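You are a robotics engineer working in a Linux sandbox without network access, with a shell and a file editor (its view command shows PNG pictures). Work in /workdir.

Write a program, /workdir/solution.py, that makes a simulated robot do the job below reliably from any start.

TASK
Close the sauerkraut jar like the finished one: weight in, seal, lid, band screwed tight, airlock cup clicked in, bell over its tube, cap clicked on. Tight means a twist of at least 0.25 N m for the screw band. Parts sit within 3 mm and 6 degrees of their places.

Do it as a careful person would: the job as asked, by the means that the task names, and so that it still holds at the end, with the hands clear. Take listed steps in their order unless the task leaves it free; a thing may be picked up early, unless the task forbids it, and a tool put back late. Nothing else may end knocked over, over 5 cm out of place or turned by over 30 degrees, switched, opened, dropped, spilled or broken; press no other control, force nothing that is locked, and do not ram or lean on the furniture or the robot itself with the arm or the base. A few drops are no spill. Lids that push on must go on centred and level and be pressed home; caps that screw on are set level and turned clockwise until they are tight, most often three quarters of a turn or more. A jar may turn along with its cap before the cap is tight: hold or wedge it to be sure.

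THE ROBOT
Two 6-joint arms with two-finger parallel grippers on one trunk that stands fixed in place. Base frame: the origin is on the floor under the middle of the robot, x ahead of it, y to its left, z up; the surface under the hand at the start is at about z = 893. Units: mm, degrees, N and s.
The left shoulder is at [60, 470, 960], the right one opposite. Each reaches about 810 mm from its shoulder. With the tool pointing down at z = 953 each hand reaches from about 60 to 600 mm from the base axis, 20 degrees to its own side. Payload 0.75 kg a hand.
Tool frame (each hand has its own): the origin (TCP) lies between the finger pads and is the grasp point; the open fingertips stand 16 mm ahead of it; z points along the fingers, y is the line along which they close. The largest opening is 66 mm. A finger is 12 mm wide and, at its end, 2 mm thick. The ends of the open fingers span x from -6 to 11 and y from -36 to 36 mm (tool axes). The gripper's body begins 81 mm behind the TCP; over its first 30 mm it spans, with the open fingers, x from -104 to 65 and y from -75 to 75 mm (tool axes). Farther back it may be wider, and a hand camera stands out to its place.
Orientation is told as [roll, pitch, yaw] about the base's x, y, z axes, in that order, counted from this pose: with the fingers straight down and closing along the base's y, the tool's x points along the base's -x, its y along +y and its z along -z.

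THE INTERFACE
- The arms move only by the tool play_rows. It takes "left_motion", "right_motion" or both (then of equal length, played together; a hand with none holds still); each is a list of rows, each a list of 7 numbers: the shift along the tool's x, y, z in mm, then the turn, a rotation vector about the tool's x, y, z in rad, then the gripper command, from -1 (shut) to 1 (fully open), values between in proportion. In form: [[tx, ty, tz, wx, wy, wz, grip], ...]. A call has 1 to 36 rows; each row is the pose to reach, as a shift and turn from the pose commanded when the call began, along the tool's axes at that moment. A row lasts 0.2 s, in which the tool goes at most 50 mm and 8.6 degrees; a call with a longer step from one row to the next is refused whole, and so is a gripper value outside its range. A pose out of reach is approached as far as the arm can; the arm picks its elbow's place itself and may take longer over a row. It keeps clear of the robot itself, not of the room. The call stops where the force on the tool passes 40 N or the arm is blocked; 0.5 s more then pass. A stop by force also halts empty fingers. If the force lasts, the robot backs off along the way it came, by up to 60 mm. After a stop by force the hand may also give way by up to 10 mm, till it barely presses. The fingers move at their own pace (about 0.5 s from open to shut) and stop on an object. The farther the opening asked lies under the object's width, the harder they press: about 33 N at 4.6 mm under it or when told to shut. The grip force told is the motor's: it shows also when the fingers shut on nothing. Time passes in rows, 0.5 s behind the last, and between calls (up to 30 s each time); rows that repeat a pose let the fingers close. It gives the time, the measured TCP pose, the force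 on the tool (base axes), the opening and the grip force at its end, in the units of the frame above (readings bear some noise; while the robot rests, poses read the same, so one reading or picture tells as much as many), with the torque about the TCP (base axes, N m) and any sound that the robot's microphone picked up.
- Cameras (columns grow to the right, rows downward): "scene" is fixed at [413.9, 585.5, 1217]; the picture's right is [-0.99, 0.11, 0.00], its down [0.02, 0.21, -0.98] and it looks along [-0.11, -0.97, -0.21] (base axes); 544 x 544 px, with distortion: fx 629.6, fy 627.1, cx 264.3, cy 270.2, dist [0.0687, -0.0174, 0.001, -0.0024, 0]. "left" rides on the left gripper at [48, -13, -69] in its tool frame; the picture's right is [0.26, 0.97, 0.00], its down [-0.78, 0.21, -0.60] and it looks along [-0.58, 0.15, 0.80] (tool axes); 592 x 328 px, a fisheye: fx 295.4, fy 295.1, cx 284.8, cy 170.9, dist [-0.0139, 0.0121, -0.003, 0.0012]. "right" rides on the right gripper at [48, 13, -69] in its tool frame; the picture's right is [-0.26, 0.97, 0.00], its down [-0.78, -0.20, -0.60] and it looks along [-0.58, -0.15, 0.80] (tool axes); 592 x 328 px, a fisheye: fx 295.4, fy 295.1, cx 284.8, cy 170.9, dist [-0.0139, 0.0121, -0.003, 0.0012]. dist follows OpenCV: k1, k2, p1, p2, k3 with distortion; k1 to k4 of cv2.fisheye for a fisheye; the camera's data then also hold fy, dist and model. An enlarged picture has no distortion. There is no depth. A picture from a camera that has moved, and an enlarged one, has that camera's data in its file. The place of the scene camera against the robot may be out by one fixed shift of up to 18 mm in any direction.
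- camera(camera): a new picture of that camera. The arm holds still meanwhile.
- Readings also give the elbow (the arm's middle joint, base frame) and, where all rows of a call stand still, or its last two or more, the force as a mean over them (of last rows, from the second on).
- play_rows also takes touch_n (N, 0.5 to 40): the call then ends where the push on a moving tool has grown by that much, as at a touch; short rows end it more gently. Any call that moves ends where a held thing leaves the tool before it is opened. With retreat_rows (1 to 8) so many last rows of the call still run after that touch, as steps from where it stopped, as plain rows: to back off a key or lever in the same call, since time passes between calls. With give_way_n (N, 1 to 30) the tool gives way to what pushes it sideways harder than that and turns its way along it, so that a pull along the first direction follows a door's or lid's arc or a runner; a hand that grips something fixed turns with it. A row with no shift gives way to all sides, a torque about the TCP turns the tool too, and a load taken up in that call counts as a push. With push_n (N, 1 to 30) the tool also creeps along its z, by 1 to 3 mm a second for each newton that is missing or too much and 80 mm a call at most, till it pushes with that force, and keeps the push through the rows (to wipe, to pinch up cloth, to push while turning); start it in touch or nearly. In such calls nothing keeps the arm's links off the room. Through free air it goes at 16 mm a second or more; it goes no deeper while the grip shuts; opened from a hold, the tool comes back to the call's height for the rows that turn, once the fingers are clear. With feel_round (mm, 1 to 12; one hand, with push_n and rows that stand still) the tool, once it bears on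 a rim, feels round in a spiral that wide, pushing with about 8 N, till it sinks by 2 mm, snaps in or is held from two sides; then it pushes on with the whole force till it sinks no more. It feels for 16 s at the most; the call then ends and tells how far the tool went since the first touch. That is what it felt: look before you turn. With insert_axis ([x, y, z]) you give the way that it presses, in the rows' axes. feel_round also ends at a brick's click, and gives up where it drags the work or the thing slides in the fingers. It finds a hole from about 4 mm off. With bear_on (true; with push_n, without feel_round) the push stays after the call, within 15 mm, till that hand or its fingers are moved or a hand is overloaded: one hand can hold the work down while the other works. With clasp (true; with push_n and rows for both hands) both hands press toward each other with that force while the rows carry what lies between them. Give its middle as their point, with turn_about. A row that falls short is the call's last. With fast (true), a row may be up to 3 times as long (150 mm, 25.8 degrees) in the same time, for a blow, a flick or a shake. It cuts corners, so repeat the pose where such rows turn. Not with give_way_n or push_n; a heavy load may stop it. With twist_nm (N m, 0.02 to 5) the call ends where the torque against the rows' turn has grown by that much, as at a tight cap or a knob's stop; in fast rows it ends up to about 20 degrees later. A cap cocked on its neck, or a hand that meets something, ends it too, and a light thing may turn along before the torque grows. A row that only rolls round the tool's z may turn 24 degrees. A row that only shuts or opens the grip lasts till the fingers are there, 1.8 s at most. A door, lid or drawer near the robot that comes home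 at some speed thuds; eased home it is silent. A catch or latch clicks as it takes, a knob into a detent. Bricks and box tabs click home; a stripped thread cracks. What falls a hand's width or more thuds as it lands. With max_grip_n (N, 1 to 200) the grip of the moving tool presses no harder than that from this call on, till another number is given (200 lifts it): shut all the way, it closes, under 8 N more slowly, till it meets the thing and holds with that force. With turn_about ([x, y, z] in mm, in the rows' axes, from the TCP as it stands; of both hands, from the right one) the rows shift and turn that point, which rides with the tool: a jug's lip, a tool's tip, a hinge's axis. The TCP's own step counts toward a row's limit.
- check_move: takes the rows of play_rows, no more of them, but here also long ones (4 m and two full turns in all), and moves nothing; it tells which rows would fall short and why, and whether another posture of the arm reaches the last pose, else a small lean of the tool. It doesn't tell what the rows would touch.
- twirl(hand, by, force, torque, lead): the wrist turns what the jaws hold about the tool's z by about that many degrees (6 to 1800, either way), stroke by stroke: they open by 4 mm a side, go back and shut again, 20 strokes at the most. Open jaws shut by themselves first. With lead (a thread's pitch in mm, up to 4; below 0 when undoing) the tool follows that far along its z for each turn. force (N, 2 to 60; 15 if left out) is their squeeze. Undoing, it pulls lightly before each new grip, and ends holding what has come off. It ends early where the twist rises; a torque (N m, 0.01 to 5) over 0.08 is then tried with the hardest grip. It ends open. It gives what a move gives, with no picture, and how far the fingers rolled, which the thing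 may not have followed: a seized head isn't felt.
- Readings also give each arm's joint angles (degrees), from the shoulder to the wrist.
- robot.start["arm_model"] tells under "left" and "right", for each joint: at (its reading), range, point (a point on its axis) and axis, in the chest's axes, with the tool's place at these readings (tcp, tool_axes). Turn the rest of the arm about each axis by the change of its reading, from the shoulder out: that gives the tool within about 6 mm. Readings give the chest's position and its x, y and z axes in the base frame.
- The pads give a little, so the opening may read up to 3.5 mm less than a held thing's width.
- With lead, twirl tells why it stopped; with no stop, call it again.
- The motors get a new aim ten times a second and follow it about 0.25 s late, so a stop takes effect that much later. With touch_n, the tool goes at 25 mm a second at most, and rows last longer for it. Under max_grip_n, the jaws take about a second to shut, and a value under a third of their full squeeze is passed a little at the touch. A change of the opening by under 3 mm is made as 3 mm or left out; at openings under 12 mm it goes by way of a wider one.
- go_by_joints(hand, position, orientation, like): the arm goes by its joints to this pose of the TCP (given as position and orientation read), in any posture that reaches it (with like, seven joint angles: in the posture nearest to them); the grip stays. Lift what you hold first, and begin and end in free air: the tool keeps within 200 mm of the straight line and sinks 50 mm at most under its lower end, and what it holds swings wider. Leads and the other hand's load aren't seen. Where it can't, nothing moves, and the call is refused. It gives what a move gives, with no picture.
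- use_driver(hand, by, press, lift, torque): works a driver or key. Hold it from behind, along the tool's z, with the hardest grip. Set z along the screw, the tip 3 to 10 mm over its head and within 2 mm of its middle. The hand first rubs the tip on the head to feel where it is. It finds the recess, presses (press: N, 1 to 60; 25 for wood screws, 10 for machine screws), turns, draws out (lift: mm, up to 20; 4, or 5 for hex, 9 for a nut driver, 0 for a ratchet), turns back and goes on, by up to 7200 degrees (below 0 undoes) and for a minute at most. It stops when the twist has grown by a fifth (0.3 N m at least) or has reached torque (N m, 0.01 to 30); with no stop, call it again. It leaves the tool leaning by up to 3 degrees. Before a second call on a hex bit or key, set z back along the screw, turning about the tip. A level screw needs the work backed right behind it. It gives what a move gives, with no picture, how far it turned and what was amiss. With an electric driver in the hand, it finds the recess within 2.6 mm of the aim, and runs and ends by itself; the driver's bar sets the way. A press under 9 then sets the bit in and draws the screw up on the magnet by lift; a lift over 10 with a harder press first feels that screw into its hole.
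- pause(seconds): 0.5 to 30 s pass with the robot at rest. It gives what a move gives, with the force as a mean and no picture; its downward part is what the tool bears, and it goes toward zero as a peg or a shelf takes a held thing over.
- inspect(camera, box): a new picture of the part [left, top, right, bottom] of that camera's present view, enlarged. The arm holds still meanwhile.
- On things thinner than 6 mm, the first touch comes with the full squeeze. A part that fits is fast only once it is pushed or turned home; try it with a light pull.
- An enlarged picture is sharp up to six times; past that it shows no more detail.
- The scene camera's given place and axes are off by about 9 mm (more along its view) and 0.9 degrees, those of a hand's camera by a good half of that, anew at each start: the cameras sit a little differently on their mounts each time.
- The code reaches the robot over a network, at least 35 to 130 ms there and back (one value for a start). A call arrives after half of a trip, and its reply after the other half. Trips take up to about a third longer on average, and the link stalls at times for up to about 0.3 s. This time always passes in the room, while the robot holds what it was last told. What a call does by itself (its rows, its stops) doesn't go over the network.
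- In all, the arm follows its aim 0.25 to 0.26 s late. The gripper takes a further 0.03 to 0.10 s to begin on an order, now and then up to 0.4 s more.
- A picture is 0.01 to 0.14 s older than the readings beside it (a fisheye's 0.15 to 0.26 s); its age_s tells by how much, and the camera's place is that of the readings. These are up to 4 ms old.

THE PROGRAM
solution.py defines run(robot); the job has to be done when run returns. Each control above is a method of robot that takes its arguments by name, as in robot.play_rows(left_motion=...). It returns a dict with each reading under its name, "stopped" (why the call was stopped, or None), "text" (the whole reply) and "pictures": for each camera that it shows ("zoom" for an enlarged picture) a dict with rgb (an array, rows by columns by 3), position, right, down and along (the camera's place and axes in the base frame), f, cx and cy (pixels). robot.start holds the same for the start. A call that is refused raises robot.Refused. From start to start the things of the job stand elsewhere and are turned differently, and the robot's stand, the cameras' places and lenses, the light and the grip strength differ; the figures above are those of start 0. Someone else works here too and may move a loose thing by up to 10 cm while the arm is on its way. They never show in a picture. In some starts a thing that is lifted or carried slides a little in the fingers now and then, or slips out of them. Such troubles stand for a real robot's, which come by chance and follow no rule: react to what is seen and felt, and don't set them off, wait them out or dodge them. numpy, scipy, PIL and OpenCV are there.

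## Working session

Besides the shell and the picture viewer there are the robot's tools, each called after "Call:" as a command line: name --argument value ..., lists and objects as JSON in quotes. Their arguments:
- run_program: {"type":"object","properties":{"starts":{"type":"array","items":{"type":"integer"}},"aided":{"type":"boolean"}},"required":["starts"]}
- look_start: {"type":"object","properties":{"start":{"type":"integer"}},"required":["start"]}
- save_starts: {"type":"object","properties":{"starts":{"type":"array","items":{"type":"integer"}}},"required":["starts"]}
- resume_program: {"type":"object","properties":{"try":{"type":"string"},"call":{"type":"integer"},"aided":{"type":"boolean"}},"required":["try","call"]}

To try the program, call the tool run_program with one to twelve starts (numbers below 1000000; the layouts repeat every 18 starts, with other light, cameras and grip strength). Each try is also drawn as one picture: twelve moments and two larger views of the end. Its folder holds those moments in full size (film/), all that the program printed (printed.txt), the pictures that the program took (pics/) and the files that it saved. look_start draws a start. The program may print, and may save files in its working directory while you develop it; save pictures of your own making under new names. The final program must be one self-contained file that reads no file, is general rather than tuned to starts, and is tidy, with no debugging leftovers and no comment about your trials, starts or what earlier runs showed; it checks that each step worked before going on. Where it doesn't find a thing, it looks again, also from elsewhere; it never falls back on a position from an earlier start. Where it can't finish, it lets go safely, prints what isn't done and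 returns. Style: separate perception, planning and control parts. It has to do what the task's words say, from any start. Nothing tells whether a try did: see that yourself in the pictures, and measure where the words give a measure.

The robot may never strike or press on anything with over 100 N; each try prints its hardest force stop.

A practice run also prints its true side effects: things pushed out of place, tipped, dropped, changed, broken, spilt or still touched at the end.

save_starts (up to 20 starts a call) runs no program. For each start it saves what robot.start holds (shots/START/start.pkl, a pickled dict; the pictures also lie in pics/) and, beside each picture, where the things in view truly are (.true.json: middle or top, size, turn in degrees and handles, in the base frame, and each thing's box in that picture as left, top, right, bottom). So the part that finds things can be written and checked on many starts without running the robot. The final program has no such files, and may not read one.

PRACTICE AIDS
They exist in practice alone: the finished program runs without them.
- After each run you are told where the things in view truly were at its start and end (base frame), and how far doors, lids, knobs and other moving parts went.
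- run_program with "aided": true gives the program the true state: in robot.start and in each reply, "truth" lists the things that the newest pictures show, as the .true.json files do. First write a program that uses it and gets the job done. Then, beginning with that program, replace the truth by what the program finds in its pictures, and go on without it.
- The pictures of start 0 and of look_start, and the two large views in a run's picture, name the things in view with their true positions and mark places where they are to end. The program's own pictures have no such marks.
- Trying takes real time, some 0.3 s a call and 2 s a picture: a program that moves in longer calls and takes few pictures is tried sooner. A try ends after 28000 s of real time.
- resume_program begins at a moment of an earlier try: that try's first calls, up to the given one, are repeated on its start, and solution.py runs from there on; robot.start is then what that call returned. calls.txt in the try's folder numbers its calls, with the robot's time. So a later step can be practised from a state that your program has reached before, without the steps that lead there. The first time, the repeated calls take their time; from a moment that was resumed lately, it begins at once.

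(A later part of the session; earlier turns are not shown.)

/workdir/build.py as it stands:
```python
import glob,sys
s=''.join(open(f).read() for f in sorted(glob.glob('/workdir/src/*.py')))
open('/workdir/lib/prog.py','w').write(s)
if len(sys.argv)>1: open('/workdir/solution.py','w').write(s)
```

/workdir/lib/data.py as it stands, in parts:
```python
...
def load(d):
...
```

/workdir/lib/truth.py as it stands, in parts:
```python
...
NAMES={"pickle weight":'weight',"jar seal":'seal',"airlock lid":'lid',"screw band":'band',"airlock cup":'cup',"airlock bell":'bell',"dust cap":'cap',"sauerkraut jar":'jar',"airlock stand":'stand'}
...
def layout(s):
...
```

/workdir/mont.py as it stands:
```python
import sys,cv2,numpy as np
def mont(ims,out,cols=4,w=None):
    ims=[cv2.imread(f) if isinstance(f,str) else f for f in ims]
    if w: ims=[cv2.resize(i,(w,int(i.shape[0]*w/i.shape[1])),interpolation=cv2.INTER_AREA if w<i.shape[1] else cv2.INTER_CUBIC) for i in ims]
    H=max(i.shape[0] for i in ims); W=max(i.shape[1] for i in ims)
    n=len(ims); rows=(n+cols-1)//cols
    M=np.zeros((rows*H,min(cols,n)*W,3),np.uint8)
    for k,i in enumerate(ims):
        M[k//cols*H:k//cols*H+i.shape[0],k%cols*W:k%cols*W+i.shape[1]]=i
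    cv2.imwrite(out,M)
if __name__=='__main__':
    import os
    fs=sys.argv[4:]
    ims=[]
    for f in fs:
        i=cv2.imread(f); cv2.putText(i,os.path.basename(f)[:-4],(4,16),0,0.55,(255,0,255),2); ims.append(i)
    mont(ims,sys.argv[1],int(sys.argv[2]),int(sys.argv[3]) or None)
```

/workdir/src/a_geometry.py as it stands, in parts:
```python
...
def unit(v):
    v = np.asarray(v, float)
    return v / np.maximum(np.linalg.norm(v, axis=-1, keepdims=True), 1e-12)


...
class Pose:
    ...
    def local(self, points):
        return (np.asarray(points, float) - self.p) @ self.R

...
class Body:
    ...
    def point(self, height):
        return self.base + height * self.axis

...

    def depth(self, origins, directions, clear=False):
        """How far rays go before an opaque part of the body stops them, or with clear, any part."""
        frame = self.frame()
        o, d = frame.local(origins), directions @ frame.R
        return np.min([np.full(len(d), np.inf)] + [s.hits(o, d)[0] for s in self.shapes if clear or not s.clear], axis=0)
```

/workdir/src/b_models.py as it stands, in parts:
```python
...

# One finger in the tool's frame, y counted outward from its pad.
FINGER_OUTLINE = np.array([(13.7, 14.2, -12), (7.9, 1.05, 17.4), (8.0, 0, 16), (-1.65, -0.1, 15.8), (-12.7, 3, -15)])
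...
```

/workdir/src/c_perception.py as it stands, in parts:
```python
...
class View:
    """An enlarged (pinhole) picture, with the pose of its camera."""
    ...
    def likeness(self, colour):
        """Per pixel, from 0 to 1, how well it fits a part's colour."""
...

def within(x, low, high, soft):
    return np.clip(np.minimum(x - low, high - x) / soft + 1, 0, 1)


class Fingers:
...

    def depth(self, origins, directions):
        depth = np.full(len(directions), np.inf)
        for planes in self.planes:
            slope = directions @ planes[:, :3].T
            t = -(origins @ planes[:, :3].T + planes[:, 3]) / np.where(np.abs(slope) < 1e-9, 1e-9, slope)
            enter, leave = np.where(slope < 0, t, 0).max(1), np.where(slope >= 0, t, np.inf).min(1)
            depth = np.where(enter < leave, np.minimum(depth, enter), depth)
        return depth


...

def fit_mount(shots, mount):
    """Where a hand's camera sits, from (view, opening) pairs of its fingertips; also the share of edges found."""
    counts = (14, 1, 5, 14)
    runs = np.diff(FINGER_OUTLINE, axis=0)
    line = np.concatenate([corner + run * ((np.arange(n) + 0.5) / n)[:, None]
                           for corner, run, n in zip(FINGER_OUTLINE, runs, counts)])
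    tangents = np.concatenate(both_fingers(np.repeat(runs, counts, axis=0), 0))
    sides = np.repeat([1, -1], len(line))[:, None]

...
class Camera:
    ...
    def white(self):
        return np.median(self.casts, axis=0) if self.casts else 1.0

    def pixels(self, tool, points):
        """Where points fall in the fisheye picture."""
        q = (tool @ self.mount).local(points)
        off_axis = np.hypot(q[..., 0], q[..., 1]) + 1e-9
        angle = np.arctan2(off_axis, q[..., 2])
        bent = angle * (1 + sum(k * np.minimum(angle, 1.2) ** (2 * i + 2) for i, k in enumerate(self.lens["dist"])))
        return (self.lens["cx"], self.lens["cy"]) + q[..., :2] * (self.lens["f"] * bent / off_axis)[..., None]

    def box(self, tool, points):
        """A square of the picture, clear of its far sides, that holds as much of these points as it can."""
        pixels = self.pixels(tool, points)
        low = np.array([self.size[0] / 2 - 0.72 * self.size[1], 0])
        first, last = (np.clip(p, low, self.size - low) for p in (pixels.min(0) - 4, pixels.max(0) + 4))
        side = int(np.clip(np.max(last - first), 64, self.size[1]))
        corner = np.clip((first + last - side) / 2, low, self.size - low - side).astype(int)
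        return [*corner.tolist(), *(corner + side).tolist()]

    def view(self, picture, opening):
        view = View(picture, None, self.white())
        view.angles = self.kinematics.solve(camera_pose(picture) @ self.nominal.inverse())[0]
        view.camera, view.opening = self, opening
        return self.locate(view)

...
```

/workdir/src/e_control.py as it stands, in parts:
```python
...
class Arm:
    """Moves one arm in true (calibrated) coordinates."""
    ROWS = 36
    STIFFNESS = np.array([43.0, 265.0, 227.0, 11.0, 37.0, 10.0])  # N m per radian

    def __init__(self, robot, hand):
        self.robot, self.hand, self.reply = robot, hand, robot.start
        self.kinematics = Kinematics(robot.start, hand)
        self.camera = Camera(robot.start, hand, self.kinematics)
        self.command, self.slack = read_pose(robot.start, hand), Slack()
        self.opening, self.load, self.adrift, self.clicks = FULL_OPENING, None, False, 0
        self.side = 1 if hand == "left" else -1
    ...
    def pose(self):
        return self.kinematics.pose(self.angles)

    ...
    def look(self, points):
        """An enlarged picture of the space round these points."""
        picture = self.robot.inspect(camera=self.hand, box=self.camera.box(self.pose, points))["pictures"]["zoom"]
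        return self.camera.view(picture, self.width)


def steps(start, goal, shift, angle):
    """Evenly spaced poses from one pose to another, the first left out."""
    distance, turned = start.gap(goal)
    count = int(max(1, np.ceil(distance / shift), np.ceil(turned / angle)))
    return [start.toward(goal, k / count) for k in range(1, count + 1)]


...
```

Call:
resume_program --try "020_start3" --call 345 --aided true

```text
start 3: the program crashed; ended at 559 s after 61 calls; force stops 0; side effects: pk cap is still touched; picture: runs/021_start3/film.png
truly, at the start (base frame, mm): sauerkraut jar middle [422.0, 113.0, 955.0], turned -100.0 degrees; pickle weight middle [326.0, 250.0, 906.0], turned -129.0 degrees; jar seal middle [331.0, 138.0, 898.0], turned -113.0 degrees; airlock lid middle [383.0, -54.0, 904.0], turned -52.0 degrees; airlock bell middle [478.0, -59.0, 908.0], turned 94.0 degrees; screw band middle [441.0, 209.0, 902.0], turned -158.0 degrees; airlock cup middle [660.0, 183.0, 910.0], turned -98.0 degrees; dust cap middle [427.0, 27.0, 899.0], turned 156.0 degrees; waffle iron lid middle [470.0, -248.0, 982.0], turned to -0.0 degrees (shut 0.0, open 100.0); waffle iron dial middle [528.0, -162.0, 929.0], turned to 0.0 degrees (shut 0.0, open 90.0); airlock stand middle [532.0, 210.0, 903.0], turned -180.0 degrees; waffle iron middle [470.0, -265.0, 929.0], turned -180.0 degrees; finished kraut jar middle [620.0, 70.0, 992.0], turned -135.0 degrees; batter jug middle [634.0, -59.0, 943.0], turned 110.0 degrees
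truly, at the end (base frame, mm): sauerkraut jar middle [425.0, 103.0, 955.0], turned -92.0 degrees; airlock lid middle [424.0, 103.0, 1026.0], turned -25.0 degrees; airlock bell middle [426.0, 102.0, 1061.0], turned 71.0 degrees; screw band middle [425.0, 103.0, 1016.0], turned 23.0 degrees; airlock cup middle [424.0, 103.0, 1055.0], turned 166.0 degrees; dust cap middle [427.0, 29.0, 918.0], turned 156.0 degrees; finished kraut jar middle [620.0, 70.0, 992.0], turned -135.0 degrees; airlock stand middle [532.0, 210.0, 903.0], turned -180.0 degrees; top baking drawer middle [540.0, 56.0, 743.0], slid to 0.0 (shut 0.0, open 392.0); batter jug middle [634.0, -59.0, 943.0], turned 110.0 degrees; waffle iron lid middle [470.0, -248.0, 982.0], turned to -0.0 degrees (shut 0.0, open 100.0); waffle iron middle [470.0, -265.0, 929.0], turned -180.0 degrees; second baking drawer middle [540.0, 56.0, 563.0], slid to 0.0 (shut 0.0, open 392.0); bean measure middle [809.0, -60.0, 923.0], turned 0.0 degrees
truly, parts that move: waffle iron lid turns from 0 (shut) to 100 (open) degrees: -0 at the start, -0 to -0 on the way, -0 at the end; waffle iron dial turns from 0 (shut) to 90 (open) degrees: 0 at the start, 0 to 0 on the way, 0 at the end; top baking drawer slides from 0 (shut) to 392 (open) mm: 0 at the start, 0 to 0 on the way, 0 at the end; vacuum canister lid turns from 0 (shut) to 102 (open) degrees: -0 at the start, -0 to -0 on the way, -0 at the end; second baking drawer slides from 0 (shut) to 392 (open) mm: 0 at the start, 0 to 0 on the way, 0 at the end
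Traceback (most recent call last):
  File "solution.py", line 13, in run
    J.travel(a,J.load_pose(a,P.R,jar.point(220))); J.check_load(a,name); cup=J.aim(a,'cup',6); b=J.aim(a,'band',4); R.p(cup.base-b.base)
    ~~~~~~~~^^^^^^^^^^^^^^^^^^^^^^^^^^^^^^^^^^^^^
  File "/workdir/lib/prog.py", line 1244, in travel
    raise Trouble("no free way for the %s arm" % arm.hand)
prog.Trouble: no free way for the left arm
```

```bash
cd /workdir; d=$(ls -d runs/* | tail -1); cat $d/out.txt | cut -c1-170; tail -5 $d/printed.txt;  python3 mont.py /tmp/m.png 7 230 $d/ov/*
```

```text
[347] aim cup [ 2.33 -2.27 -3.46] tilt 0.69 sup 0.47 0.57 200 [0.13 0.3  0.18]
[347] bell left 14.18 42.0
[351] aim bell [ 0.32 -0.32  0.24] tilt 0.4 sup 0.99 0.98 156 [0.18 0.08 0.12]
[353] aim bell [ 0.02 -0.2   0.2 ] tilt 0.51 sup 0.97 0.96 174 [0.17 0.06 0.09]
[362] settled 0.64
[363] grip 19.7 8.7
[365] load bell [-0.01  0.45 -0.18] turned 0.15 sup 0.98 0.96 142 [0.17 0.06 0.1 ] [0.15 0.23] w 19.7
[365]   TRUE bell [  53. -161.] z [13. 44.] tilt 1 yaw 94.0
[367] load bell [ 0.06  0.01 -0.21] turned 0.13 sup 0.96 0.92 144 [0.13 0.09 0.07] [0.18 0.21] w 19.7
[368] aim cup [-1.66  2.25 -3.07] tilt 0.74 sup 0.36 0.34 109 [0.32 0.23 0.37]
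[369] aim band [  7.48 -11.27 -21.25] tilt 0.0 sup 0.0 0.0 0 [100. 100. 100.]
[369] [ 2.63 -2.22 11.98]
[376] load bell [-0.02  0.01  0.12] turned 0.25 sup 0.89 0.87 142 [0.12 0.09 0.07] [0.19 0.19] w 19.7
[377] aim cup [-1.38  2.46  3.07] tilt 1.05 sup 0.8 0.57 142 [0.13 0.09 0.14]
[377]   TRUE bell [ 2. -1.] z [194. 225.] tilt 1 yaw 71.0
[377]   TRUE cup [-1.  0.] z [130. 195.] tilt 0 yaw 166.0
[382] CHECKPOINT bell 382
[383] 56 [ 0.08 -0.78 55.52] [1.6, -1.3, -0.7] []
[384]   TRUE bell [ 1. -1.] z [184. 215.] tilt 0 yaw 71.0
[385] 46 [ 0.09 -0.62 48.01] [0.5, -1.1, 0.9] []
[386]   TRUE bell [ 1. -1.] z [176. 207.] tilt 0 yaw 71.0
[387] []
[390]   TRUE bell [ 1. -1.] z [153. 184.] tilt 0 yaw 71.0
[390]   TRUE cup [-1.  0.] z [130. 195.] tilt 0 yaw 166.0
[390]   TRUE jar [425. 103.] z [  0. 125.] tilt 0 yaw -92.0
[390] cap left 16.36 42.0
[393] aim cap [-1.62 -1.01  1.37] tilt 0.27 sup 0.86 0.73 181 [0.24 0.15 0.13]
[395] aim cap [-1.4  -0.58  0.81] tilt 0.24 sup 0.8 0.66 207 [0.2  0.11 0.1 ]
[403] settled 2.28
[404] grip 39.4 11.7
[406] load cap [ 0.31  0.44 -0.49] turned 0.19 sup 0.86 0.69 187 [0.18 0.14 0.08] [0.13 0.14] w 39.4
[406]   TRUE cap [  2. -74.] z [19. 32.] tilt 0 yaw 156.0
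    J.travel(a,J.load_pose(a,P.R,jar.point(220))); J.check_load(a,name); cup=J.aim(a,'cup',6); b=J.aim(a,'band',4); R.p(cup.base-b.base)
    ~~~~~~~~^^^^^^^^^^^^^^^^^^^^^^^^^^^^^^^^^^^^^
  File "/workdir/lib/prog.py", line 1244, in travel
    raise Trouble("no free way for the %s arm" % arm.hand)
prog.Trouble: no free way for the left arm
```

```bash
cd /workdir
cat > /tmp/w.py <<'E'
import sys; sys.path.insert(0,'/workdir/lib'); sys.path.insert(0,'/workdir')
import pickle,numpy as np
from mont import mont
L=pickle.load(open('/workdir/runs/012_start3/log.pkl','rb'))
mont([np.array(r['pictures']['zoom']['rgb'])[...,::-1] for n,k,r in L if r.get('tag')=='wide'],'/tmp/m.png',6,265)
E
python3 /tmp/w.py
```

```text
(no output)
```

View /tmp/m.png

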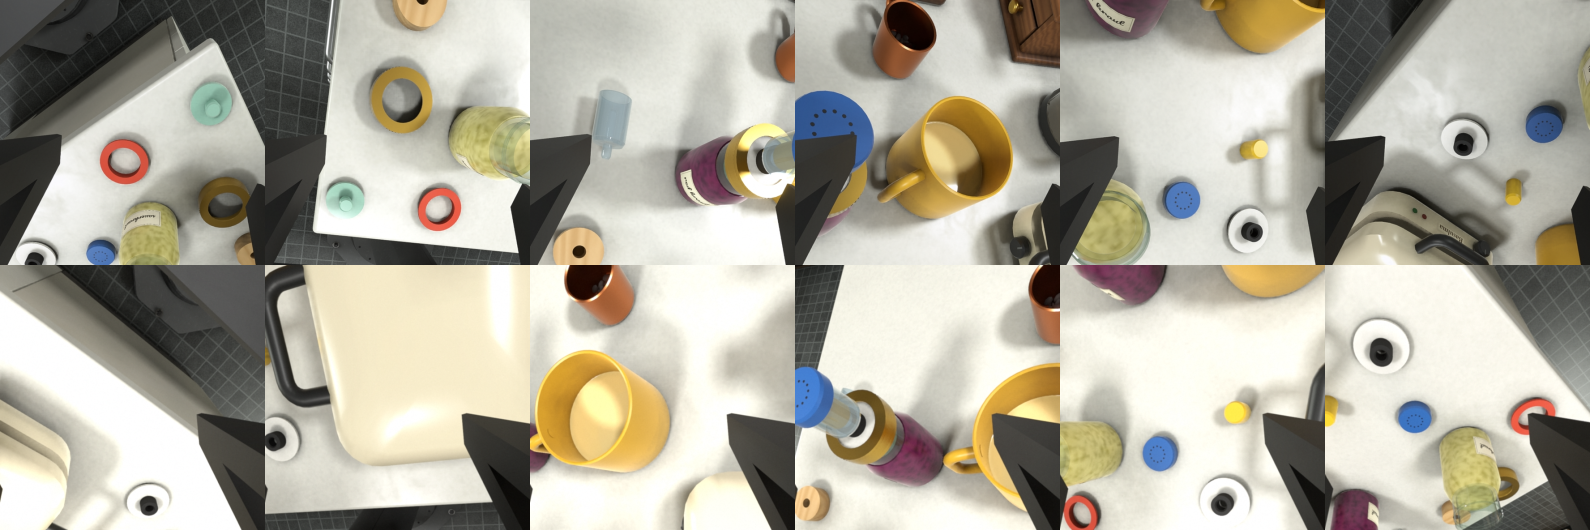

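```bash
cd /workdir
python3 - <<'E'
s=open('src/c_perception.py').read()
s=s.replace('''def within(x''','''class WideView(View):
    """A whole fisheye picture."""

    def __init__(self, picture, pose, white=1.0):
        super().__init__(picture, pose, white)
        self.dist = picture["dist"]

    def project(self, points):
        return fisheye_pixels(self.pose.local(points), self.f, self.centre, self.dist)

    def rays(self, pixels):
        q = (np.asarray(pixels, float) - self.centre) / self.f
        angle = bent = np.linalg.norm(q, axis=-1, keepdims=True)
        for _ in range(3):
            angle = bent / fisheye_gain(angle, self.dist)
        return np.concatenate([unit(q) * np.sin(angle), np.cos(angle)], -1) @ self.pose.R.T

    def covered(self, things, grow):
        """The pixels that these things cover, or nearly."""
        grid = np.mgrid[:self.size[0]:3, :self.size[1]:3].T + 1
        rays, depth = self.rays(grid.reshape(-1, 2)), np.full(grid.size // 2, np.inf)
        for thing in things:
            depth = np.minimum(depth, thing.depth(self.pose.p[None], rays, clear=True))
        mask = cv2.dilate(np.isfinite(depth).reshape(grid.shape[:2]).astype(np.uint8), np.ones((2 * grow + 1,) * 2))
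        return np.kron(mask, np.ones((3, 3), np.uint8))[:self.size[1], :self.size[0]] > 0


def fisheye_gain(angle, dist):
    square = np.minimum(angle, 1.2) ** 2
    return 1 + square * (dist[0] + square * (dist[1] + square * (dist[2] + square * dist[3])))


def fisheye_pixels(points, f, centre, dist):
    off_axis = np.hypot(points[..., 0], points[..., 1]) + 1e-9
    angle = np.arctan2(off_axis, points[..., 2])
    return centre + points[..., :2] * (f * angle * fisheye_gain(angle, dist) / off_axis)[..., None]


def within(x''')
s=s.replace('''    def depth(self, origins, directions):
        depth = np.full''','''    def depth(self, origins, directions, clear=False):
        depth = np.full''')
i=s.index("        q = (tool @ self.mount).local(points)\n"); j=s.index("    def box(self")
s=s[:i]+'''        lens = self.lens
        return fisheye_pixels((tool @ self.mount).local(points), lens["f"], (lens["cx"], lens["cy"]), lens["dist"])

'''+s[j:]
s=s.replace('''    def view(self, picture, opening):
        view = View(picture, None, self.white())''','''    def view(self, picture, opening, kind=View):
        view = kind(picture, None, self.white())''')
s=s.replace('''def fit_mount(''','''def blobs(view, name, table):
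    """Places where a thing may stand on the table, going by patches of its colour, the likeliest first."""
    colour, height, size = PATCHES[name]
    mask = (view.likeness(colour) > 0.5) & ~view.covered([view.fingers], 1)
    count, _, stats, centres = cv2.connectedComponentsWithStats(cv2.morphologyEx(mask.astype(np.uint8), cv2.MORPH_CLOSE, np.ones((3, 3))))
    found = []
    for (_, _, width, tall, area), centre in zip(stats[1:], centres[1:]):
        ray = view.rays(centre)
        distance = (table + height - view.pose.p[2]) / min(ray[2], -0.1)
        ratio = np.sqrt(area) * distance / view.f / size
        if 0.5 < ratio < 1.45 and distance < 560 and area > 0.25 * max(width, tall) ** 2:
            found.append((abs(np.log(ratio)), view.pose.p + distance * ray))
    return [place for _, place in sorted(found, key=lambda entry: entry[0])]


def fit_mount(''')
open('src/c_perception.py','w').write(s)
s=open('src/b_models.py').read()
s=s.replace('''# One finger in''','''# The patch of colour that gives each thing away: colour, height of its middle, root of its area.
PATCHES = {"weight": ("mint", 12, 38), "seal": ("red", 7, 38), "cap": ("blue", 9, 38), "band": ("gold", 13, 50),
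           "bell": ("yellow", 17, 25), "lid": ("black", 16, 22), "stand": ("wood", 14, 47), "jar": ("kraut", 50, 72),
           "cup": ("ice", 17, 41)}

# One finger in''')
open('src/b_models.py','w').write(s)
s=open('src/e_control.py').read()
s=s.replace("[43.0, 265.0, 227.0, 11.0, 37.0, 10.0]","[43.0, 255.0, 230.0, 40.0, 55.0, 10.0]")
s=s.replace('''def steps(start''','''    def look_round(self):
        """The camera's whole picture."""
        view = self.camera.view(self.robot.camera(camera=self.hand)["pictures"][self.hand], self.width, WideView)
        cast = view.cast()
        if cast is not None:
            self.camera.casts.append(cast)
            view.white = self.camera.white()
        return view


def steps(start''').replace('''self.width)


    def look_round''','''self.width)

    def look_round''')
open('src/e_control.py','w').write(s)
E
python3 build.py; python3 - <<'E'
import sys; sys.path.insert(0,'/workdir/lib')
from truth import *
for n in list(NAMES)+['finished kraut jar']:
    P=np.array([layout(s)[n]['centre'][:2] for s in range(18)]); print(n,P.min(0),P.max(0))
print([tuple(int(v) for v in layout(s)['airlock stand']['centre'][:2]) for s in range(18)])
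st=pickle.load(open('/workdir/shots/0/start.pkl','rb')); print(st['pictures']['left'].keys())
for s in range(0,18,3):
    st=pickle.load(open(f'/workdir/shots/{s}/start.pkl','rb')); print(st['left_position'],st['right_position'])
E
```

```text
pickle weight [ 306. -294.] [647. 250.]
jar seal [ 308. -275.] [496. 182.]
airlock lid [ 319. -291.] [629. 162.]
screw band [370. -29.] [671. 218.]
airlock cup [396. -46.] [660. 337.]
airlock bell [ 307. -320.] [514. 222.]
dust cap [ 373. -195.] [681. 175.]
sauerkraut jar [ 380. -128.] [503. 123.]
airlock stand [440.  10.] [532. 242.]
finished kraut jar [ 601. -130.] [620. 205.]
[(532, 10), (532, 110), (440, 242), (532, 210), (532, 210), (532, 110), (532, 10), (532, 210), (532, 210), (532, 210), (532, 110), (532, 210), (532, 110), (532, 210), (532, 210), (532, 10), (532, 110), (532, 110)]
dict_keys(['position', 'right', 'down', 'along', 'f', 'cx', 'cy', 'fy', 'dist', 'model', 'age_s', 'rgb'])
[280.4, 70.6, 1145.3] [308.9, -172.2, 1146.4]
[284.1, 211.1, 1146.3] [279.3, -73.5, 1145.5]
[300.6, 470.0, 1156.7] [270.3, -228.3, 1147.0]
[259.5, 128.1, 1145.4] [275.1, -88.9, 1144.6]
[265.7, 114.6, 1145.8] [264.2, -117.6, 1145.6]
[273.5, 94.6, 1145.7] [257.5, -130.4, 1146.3]
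```

```bash
cd /workdir; ls; wc -l src/*.py lib/*.py
```

```text
build.py
dimfit.py
dims.json
err.pkl
fits.pkl
g.py
lib
mont.py
pics
runs
shots
solution.py
src
start0
t.py
t_cup.py
t_plan.py
tab.py
timing.py
v
   275 src/a_geometry.py
    67 src/b_models.py
   438 src/c_perception.py
   276 src/d_planning.py
   162 src/e_control.py
   178 src/f_task.py
    19 lib/campose.py
   250 lib/core.py
    29 lib/data.py
    40 lib/dev.py
    55 lib/dev2.py
    59 lib/exp.py
  1396 lib/prog.py
    16 lib/rec.py
    33 lib/shapes.py
    37 lib/truth.py
   193 lib/vis.py
  3523 total
```

```bash
cd /workdir; cat src/a_geometry.py src/b_models.py
```

```text
import itertools

import cv2
import numpy as np
from scipy import ndimage
from scipy.linalg import block_diag
from scipy.spatial import ConvexHull
from scipy.spatial.transform import Rotation

UP = np.array([0.0, 0.0, 1.0])
TOOL_DOWN = np.diag([-1.0, 1.0, -1.0])


# ================================================================ geometry

def unit(v):
    v = np.asarray(v, float)
    return v / np.maximum(np.linalg.norm(v, axis=-1, keepdims=True), 1e-12)


def turn(rotvec):
    return cv2.Rodrigues(np.asarray(rotvec, float))[0]


def turn_of(matrix):
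    return Rotation.from_matrix(matrix).as_rotvec()


def spin(axis, degrees):
    return turn(np.asarray(axis, float) * np.radians(degrees))


def angle_between(a, b):
    return float(np.degrees(np.arccos(np.clip(unit(a) @ unit(b), -1, 1))))


def shortest_turn(a, b):
    """The rotation that takes direction a to direction b."""
    return spin(unit(np.cross(a, b)), angle_between(a, b))


def across(axis):
    """Two unit vectors square to an axis."""
    u = unit(np.cross(axis, np.eye(3)[np.argmin(np.abs(axis))]))
    return u, np.cross(axis, u)


def level(heading):
    """The level direction with this heading (degrees from the base's x)."""
    return np.array([np.cos(np.radians(heading)), np.sin(np.radians(heading)), 0.0])


def heading_of(v):
    return float(np.degrees(np.arctan2(v[1], v[0])))


def tool_axes(heading, lean, roll=0.0):
    """Axes of a tool that leans from the vertical toward a heading and is rolled about itself."""
    return spin(UP, heading) @ spin((0, -1, 0), lean) @ TOOL_DOWN @ spin(UP, roll)


class Pose:
    """A rigid frame: position p and axes R (as columns)."""

    def __init__(self, p=(0, 0, 0), R=np.eye(3)):
        self.p, self.R = np.array(p, float), np.array(R, float)

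    def __matmul__(self, other):
        return Pose(self.p + self.R @ other.p, self.R @ other.R)

    def inverse(self):
        return Pose(-self.R.T @ self.p, self.R.T)

    def apply(self, points):
        return np.asarray(points, float) @ self.R.T + self.p

    def local(self, points):
        return (np.asarray(points, float) - self.p) @ self.R

    def shifted(self, shift):
        return Pose(self.p + shift, self.R)

    def turned(self, R, about):
        return Pose(about + R @ (self.p - about), R @ self.R)

    def toward(self, other, share):
        return Pose(self.p + share * (other.p - self.p), self.R @ turn(share * turn_of(self.R.T @ other.R)))

    def gap(self, other):
        """Distance (mm) and angle (degrees) to another pose."""
        cosine = (np.sum(self.R * other.R) - 1) / 2
        return float(np.linalg.norm(other.p - self.p)), float(np.degrees(np.arccos(np.clip(cosine, -1, 1))))


def read_pose(reply, hand):
    R = Rotation.from_euler("xyz", reply[hand + "_orientation"], degrees=True).as_matrix()
    return Pose(reply[hand + "_position"], R @ TOOL_DOWN)


def camera_pose(picture):
    axes = np.array([picture["right"], picture["down"], picture["along"]], float).T
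    return Pose(picture["position"], Rotation.from_matrix(axes).as_matrix())


class Kinematics:
    """One arm: waist, shoulder, elbow and a three-joint wrist."""

    def __init__(self, start, hand):
        model = start["arm_model"][hand]
        chest = Pose(start["chest position"], np.array(start["chest axes"]).T)
        self.joints = [i for i, (low, high) in enumerate(model["range"]) if high > low]
        self.range = np.array(model["range"])[self.joints]
        self.points = chest.apply(np.array(model["point"])[self.joints])
        self.axes = unit(np.array(model["axis"])[self.joints] @ chest.R.T)
        self.tool = read_pose(start, hand)
        self.points, self.axes, self.tool = self.chain(-np.array(model["at"])[self.joints])
        self.shoulder = self.points[1]
        self.wrist = self.tool.local(self.points[4])
        self.ahead = unit(np.cross(self.axes[1], UP))
        self.aside = np.cross(self.axes[0], self.ahead)
        upper, fore = self.points[2] - self.points[1], self.points[4] - self.points[2]
        self.lengths = np.linalg.norm(upper), np.linalg.norm(fore)
        self.slopes = np.arctan2(upper[2], upper @ self.ahead), np.arctan2(fore[2], fore @ self.ahead)
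        self.wrist_axes = np.array([np.cross(self.axes[4], self.axes[3]), self.axes[4], self.axes[3]])
        self.span = sum(self.lengths)

    def chain(self, angles):
        """The joints' points and axes and the tool's pose at these angles."""
        frame, points, axes = Pose(), [], []
        for point, axis, angle in zip(self.points, self.axes, angles):
            points.append(frame.apply(point))
            axes.append(frame.R @ axis)
            R = spin(axis, angle)
            frame = frame @ Pose(point - R @ point, R)
        return np.array(points), np.array(axes), frame @ self.tool

    def pose(self, angles):
        return self.chain(angles)[2]

    def rates(self, angles, point):
        """Shift (mm) of a point of the tool and turn (degrees) of the tool per degree of each joint."""
        points, axes, tool = self.chain(angles)
        return np.r_[np.radians(np.cross(axes, tool.apply(point) - points)).T, axes.T]

    def solve(self, pose):
        """Joint angles (elbow up, wrist bent down) for a pose, and the reach to spare (mm)."""
        to_wrist = pose.apply(self.wrist) - self.shoulder
        l1, l2 = self.lengths
        distance = np.linalg.norm(to_wrist)
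        d = min(max(distance, 100), self.span - 1e-3)
        waist = np.arctan2(self.aside @ to_wrist, self.ahead @ to_wrist)
        rise = np.arcsin(to_wrist[2] / distance)
        shoulder = self.slopes[0] - rise - np.arccos((l1 * l1 + d * d - l2 * l2) / (2 * l1 * d))
        elbow = self.slopes[1] - rise + np.arccos((l2 * l2 + d * d - l1 * l1) / (2 * l2 * d)) - shoulder
        rest = (turn(self.axes[0] * waist) @ turn(self.axes[1] * (shoulder + elbow))).T @ pose.R @ self.tool.R.T
        m = self.wrist_axes @ rest @ self.wrist_axes.T
        wrist = [np.arctan2(m[1, 2], m[0, 2]), np.arccos(min(max(m[2, 2], -1), 1)),
                 np.arctan2(m[2, 1], -m[2, 0]) * np.sign(self.axes[5] @ self.axes[3])]
        return np.degrees([waist, shoulder, elbow, *wrist]), self.span - distance

    def ease(self, pose):
        """How far (mm or degrees) a pose is from the arm's limits; below zero it is out of reach."""
        angles, spare = self.solve(pose)
        return min(spare - 4, angles[4] - 14, np.min(angles - self.range[:, 0]) - 4, np.min(self.range[:, 1] - angles) - 4)


class Shape:
    """A body of revolution, given by its section: (radius, height) corners, anticlockwise."""

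    def __init__(self, corners, colours, clear=False):
        self.corners = np.array(corners, float)
        self.colours = [colours] * len(corners) if isinstance(colours, str) else list(colours)
        self.clear = clear
        self.ends = np.roll(self.corners, -1, axis=0)
        run = self.ends - self.corners
        self.normals = unit(np.c_[run[:, 1], -run[:, 0]])
        self.radius, self.height = self.corners.max(0)

    def hits(self, origins, directions):
        """For rays in the body's frame: the distance to the surface (inf if missed) and the face met."""
        o, d = np.broadcast_arrays(origins, directions)
        a, b = self.normals.T
        c = np.sum(self.normals * self.corners, axis=1)
        e, g = c - b * o[:, 2:], -b * d[:, 2:]
        qa = a * a * np.sum(d[:, :2] ** 2, 1, keepdims=True) - g * g
        qb = a * a * np.sum(o[:, :2] * d[:, :2], 1, keepdims=True) - e * g
        qc = a * a * np.sum(o[:, :2] ** 2, 1, keepdims=True) - e * e
        square = np.where(np.abs(a) < 1e-9, 0.0, qb * qb - qa * qc)
        root = np.sqrt(np.maximum(square, 0))
        qa = np.where(np.abs(qa) < 1e-12, 1e-12, qa)
        low, high = np.minimum(self.corners, self.ends) - 1e-3, np.maximum(self.corners, self.ends) + 1e-3
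        best = np.full(qa.shape, np.inf)
        for t in ((-qb - root) / qa, (-qb + root) / qa):
            r = np.hypot(o[:, :1] + t * d[:, :1], o[:, 1:2] + t * d[:, 1:2])
            z = o[:, 2:] + t * d[:, 2:]
            met = ((square >= 0) & (t > 0) & (r >= low[:, 0]) & (r <= high[:, 0]) & (z >= low[:, 1])
                   & (z <= high[:, 1]) & (np.abs(a * r + b * z - c) < 1e-2))
            best = np.where(met, np.minimum(best, t), best)
        return best.min(1), best.argmin(1)

    def edges(self, eye, step):
        """Points on the rims and flanks that face an eye: place, tangent, outward way, face, is-contour."""
        found = []
        for i, (corner, end, normal) in enumerate(zip(self.corners, self.ends, self.normals)):
            before = self.normals[i - 1]
            if corner[0] > 0 and before @ normal < 0.97:
                phi = np.linspace(0, 2 * np.pi, max(12, int(2 * np.pi * corner[0] / step)), endpoint=False)
                points = revolve(corner, phi)
                facing = [np.sum(revolve(n, phi) * (eye - points), 1) > 0 for n in (before, normal)]
                convex = before[0] * normal[1] - before[1] * normal[0] > 0
                seen = (facing[0] | facing[1] if convex else facing[0] & facing[1]) | self.clear
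                face = np.where(facing[1], i, (i - 1) % len(self.corners))
                parts = (points, revolve((1, 0), phi + np.pi / 2), revolve(unit(before + normal), phi), face,
                         (facing[0] != facing[1]) & convex, np.full(len(phi), i))
                found.append([part[seen] for part in parts])
            length = np.linalg.norm(end - corner)
            if corner[0] + end[0] > 0 and (normal[0] > 0.1 or self.clear and normal[0] < -0.1) and length > step:
                cosine = (corner[0] - normal[1] * (eye[2] - corner[1]) / normal[0]) / np.hypot(*eye[:2])
                count = int(length / step)
                section = corner + ((np.arange(count) + 0.5) / count)[:, None] * (end - corner)
                for side in (-1, 1) if abs(cosine) < 1 else ():
                    phi = np.full(count, np.arctan2(eye[1], eye[0]) + side * np.arccos(cosine))
                    found.append([revolve(section.T, phi), revolve(unit(end - corner), phi), revolve(normal, phi),
                                  np.full(count, i), np.full(count, normal[0] > 0), np.full(count, -1 - i)])
        return [np.concatenate(part) for part in zip(*found)]

    def distance(self, points):
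        """Distance of points (body frame) from the solid; zero inside."""
        flat = np.c_[np.hypot(points[:, 0], points[:, 1]), points[:, 2]][:, None]
        run = self.ends - self.corners
        share = np.clip(np.sum((flat - self.corners) * run, 2) / np.sum(run * run, 1), 0, 1)
        gap = np.linalg.norm(flat - self.corners - share[..., None] * run, axis=2).min(1)
        spans = (self.corners[:, 1] > flat[..., 1]) != (self.ends[:, 1] > flat[..., 1])
        crossing = self.corners[:, 0] + (flat[..., 1] - self.corners[:, 1]) * run[:, 0] / (run[:, 1] + 1e-12)
        return np.where(np.sum(spans & (crossing > flat[..., 0]), 1) % 2 == 1, -gap, gap)


def revolve(corner, phi):
    return np.stack(np.broadcast_arrays(corner[0] * np.cos(phi), corner[0] * np.sin(phi), corner[1]), -1)


class Body:
    """Shapes on a common axis; base is the middle of the foot."""

    def __init__(self, shapes, base, axis=UP):
        self.shapes, self.base, self.axis = shapes, np.array(base, float), unit(axis)
        self.radius, self.height = max(s.radius for s in shapes), max(s.height for s in shapes)

    def frame(self):
        return Pose(self.base, np.array([*across(self.axis), self.axis]).T)

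    def point(self, height):
        return self.base + height * self.axis

    def middle(self):
        return self.point(self.height / 2)

    def carried(self, pose):
        """The same body after the frame it is given in is placed at pose."""
        return Body(self.shapes, pose.apply(self.base), pose.R @ self.axis)

    def hull(self, count=12):
        """Points round the body's rims."""
        phi = np.linspace(0, 2 * np.pi, count, endpoint=False)
        return self.frame().apply(np.concatenate([revolve(c, phi) for s in self.shapes for c in s.corners]))

    def distance(self, points):
        local = self.frame().local(points)
        return np.min([shape.distance(local) for shape in self.shapes], axis=0)

    def depth(self, origins, directions, clear=False):
        """How far rays go before an opaque part of the body stops them, or with clear, any part."""
        frame = self.frame()
        o, d = frame.local(origins), directions @ frame.R
        return np.min([np.full(len(d), np.inf)] + [s.hits(o, d)[0] for s in self.shapes if clear or not s.clear], axis=0)


# ================================================================ what the things look like

SHAPES = {
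    "weight": [Shape([(0, 0), (17.7, 0), (20.5, 3), (20.5, 10), (6, 10), (7.5, 24), (6, 26), (0, 26)], "mint")],
    "seal": [Shape([(18.35, 0), (19.5, 0), (21.5, 3), (21.5, 7), (27, 7), (27, 9.5), (18.35, 9.5)], "red")],
    "lid": [Shape([(5.25, 0), (15, 0), (17.5, 3), (17.5, 5), (27, 5), (27, 8), (10.9, 8), (10.9, 22), (6.7, 22),
                   (5.25, 20.5)], ["white"] * 6 + ["black"] * 4)],
    "band": [Shape([(29.2, 0), (31.1, 0), (31.1, 19), (21, 19), (21, 17), (29.2, 17)], "gold")],
    "cup": [Shape([(0, 0), (3.5, 0), (5, 4), (5, 15.2), (17, 15.2), (17, 65), (15, 65), (15, 19), (5, 19), (5, 48),
                   (0, 48)], "ice", clear=True)],
    "bell": [Shape([(0, 0), (10.45, 0), (10.45, 28), (9, 31), (0, 31)], "yellow")],
    "cap": [Shape([(0, 0), (19.9, 0), (19.9, 9.8), (18.8, 12), (0, 12)], "blue")],
    "stand": [Shape([(6, 0), (24, 0), (24, 21), (6, 21)], "wood")],
    "jar": [Shape([(0, 0), (31, 0), (34.7, 4), (34.7, 70.5), (27.2, 91), (0, 91)], "kraut"),
            Shape([(22.25, 91), (27, 91), (27, 125), (22.25, 125)], "glass", clear=True)],
}

# hue range (degrees), saturation range, value range
COLOURS = {
    "red": ((-14, 16), (0.45, 1), (0.08, 1)),
    "mint": ((115, 175), (0.14, 0.6), (0.12, 1)),
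    "blue": ((205, 232), (0.45, 1), (0.12, 1)),
    "yellow": ((36, 58), (0.55, 1), (0.25, 1)),
    "gold": ((28, 54), (0.5, 1), (0.08, 1)),
    "wood": ((18, 40), (0.33, 0.7), (0.2, 1)),
    "kraut": ((48, 75), (0.25, 0.8), (0.15, 1)),
    "ice": ((170, 230), (0.07, 0.4), (0.25, 1)),
    "black": (None, (0, 0.5), (0, 0.27)),
    "white": (None, (0, 0.2), (0.4, 1)),
    "glass": (None, (0, 1), (0, 1)),
}

# The patch of colour that gives each thing away: colour, height of its middle, root of its area.
PATCHES = {"weight": ("mint", 12, 38), "seal": ("red", 7, 38), "cap": ("blue", 9, 38), "band": ("gold", 13, 50),
           "bell": ("yellow", 17, 25), "lid": ("black", 16, 22), "stand": ("wood", 14, 47), "jar": ("kraut", 50, 72),
           "cup": ("ice", 17, 41)}

# One finger in the tool's frame, y counted outward from its pad.
FINGER_OUTLINE = np.array([(13.7, 14.2, -12), (7.9, 1.05, 17.4), (8.0, 0, 16), (-1.65, -0.1, 15.8), (-12.7, 3, -15)])
FINGER_BLOCK = np.array([(8.2, 0, 16), (-1.8, 0, 16), (8.2, 2, 16), (-1.8, 2, 16), (25, 6, -52), (-31, 6, -52),
                         (30, 27, -45), (-35, 27, -45), (30, 27, -80), (-35, 27, -80), (30, 7, -80), (-35, 7, -80)])
FINGERTIPS = np.array([3.2, 0.0, 16.0])
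FULL_OPENING = 66.0


def both_fingers(points, opening):
    """Finger points on either side of the tool."""
    return [(points + (0, opening / 2, 0)) * (1, side, 1) for side in (1, -1)]


def box_points(x, y, z, spacing=16):
    """Points on the faces of a box."""
    sides = [np.linspace(low, high, int(np.ceil((high - low) / spacing)) + 1) for low, high in (x, y, z)]
    grid = np.stack(np.meshgrid(*sides), -1).reshape(-1, 3)
    return grid[np.any((grid == grid.min(0)) | (grid == grid.max(0)), axis=1)]


# The gripper behind its fingers: rail, camera, bracket and motor.
HAND_POINTS = np.concatenate([
    box_points((-27, 29), (-75, 75), (-111, -81)), box_points((36, 66), (-27, 27), (-95, -66)),
    box_points((-104, -30), (-24, 24), (-125, -95)), box_points((-118, -60), (-24, 24), (-145, -108), 24),
    box_points((-35, 35), (-35, 35), (-230, -111), 24)])
FINGER_POINTS = np.concatenate([
    box_points((-1.8 - 0.38 * d, 8.2 + 0.24 * d), (0.1 * d, 1.5 + 0.44 * min(d, 58)), (16 - d, 16 - d), 12)
    for d in (0, 6, 13, 21, 30, 40, 52, 65, 80)])
```

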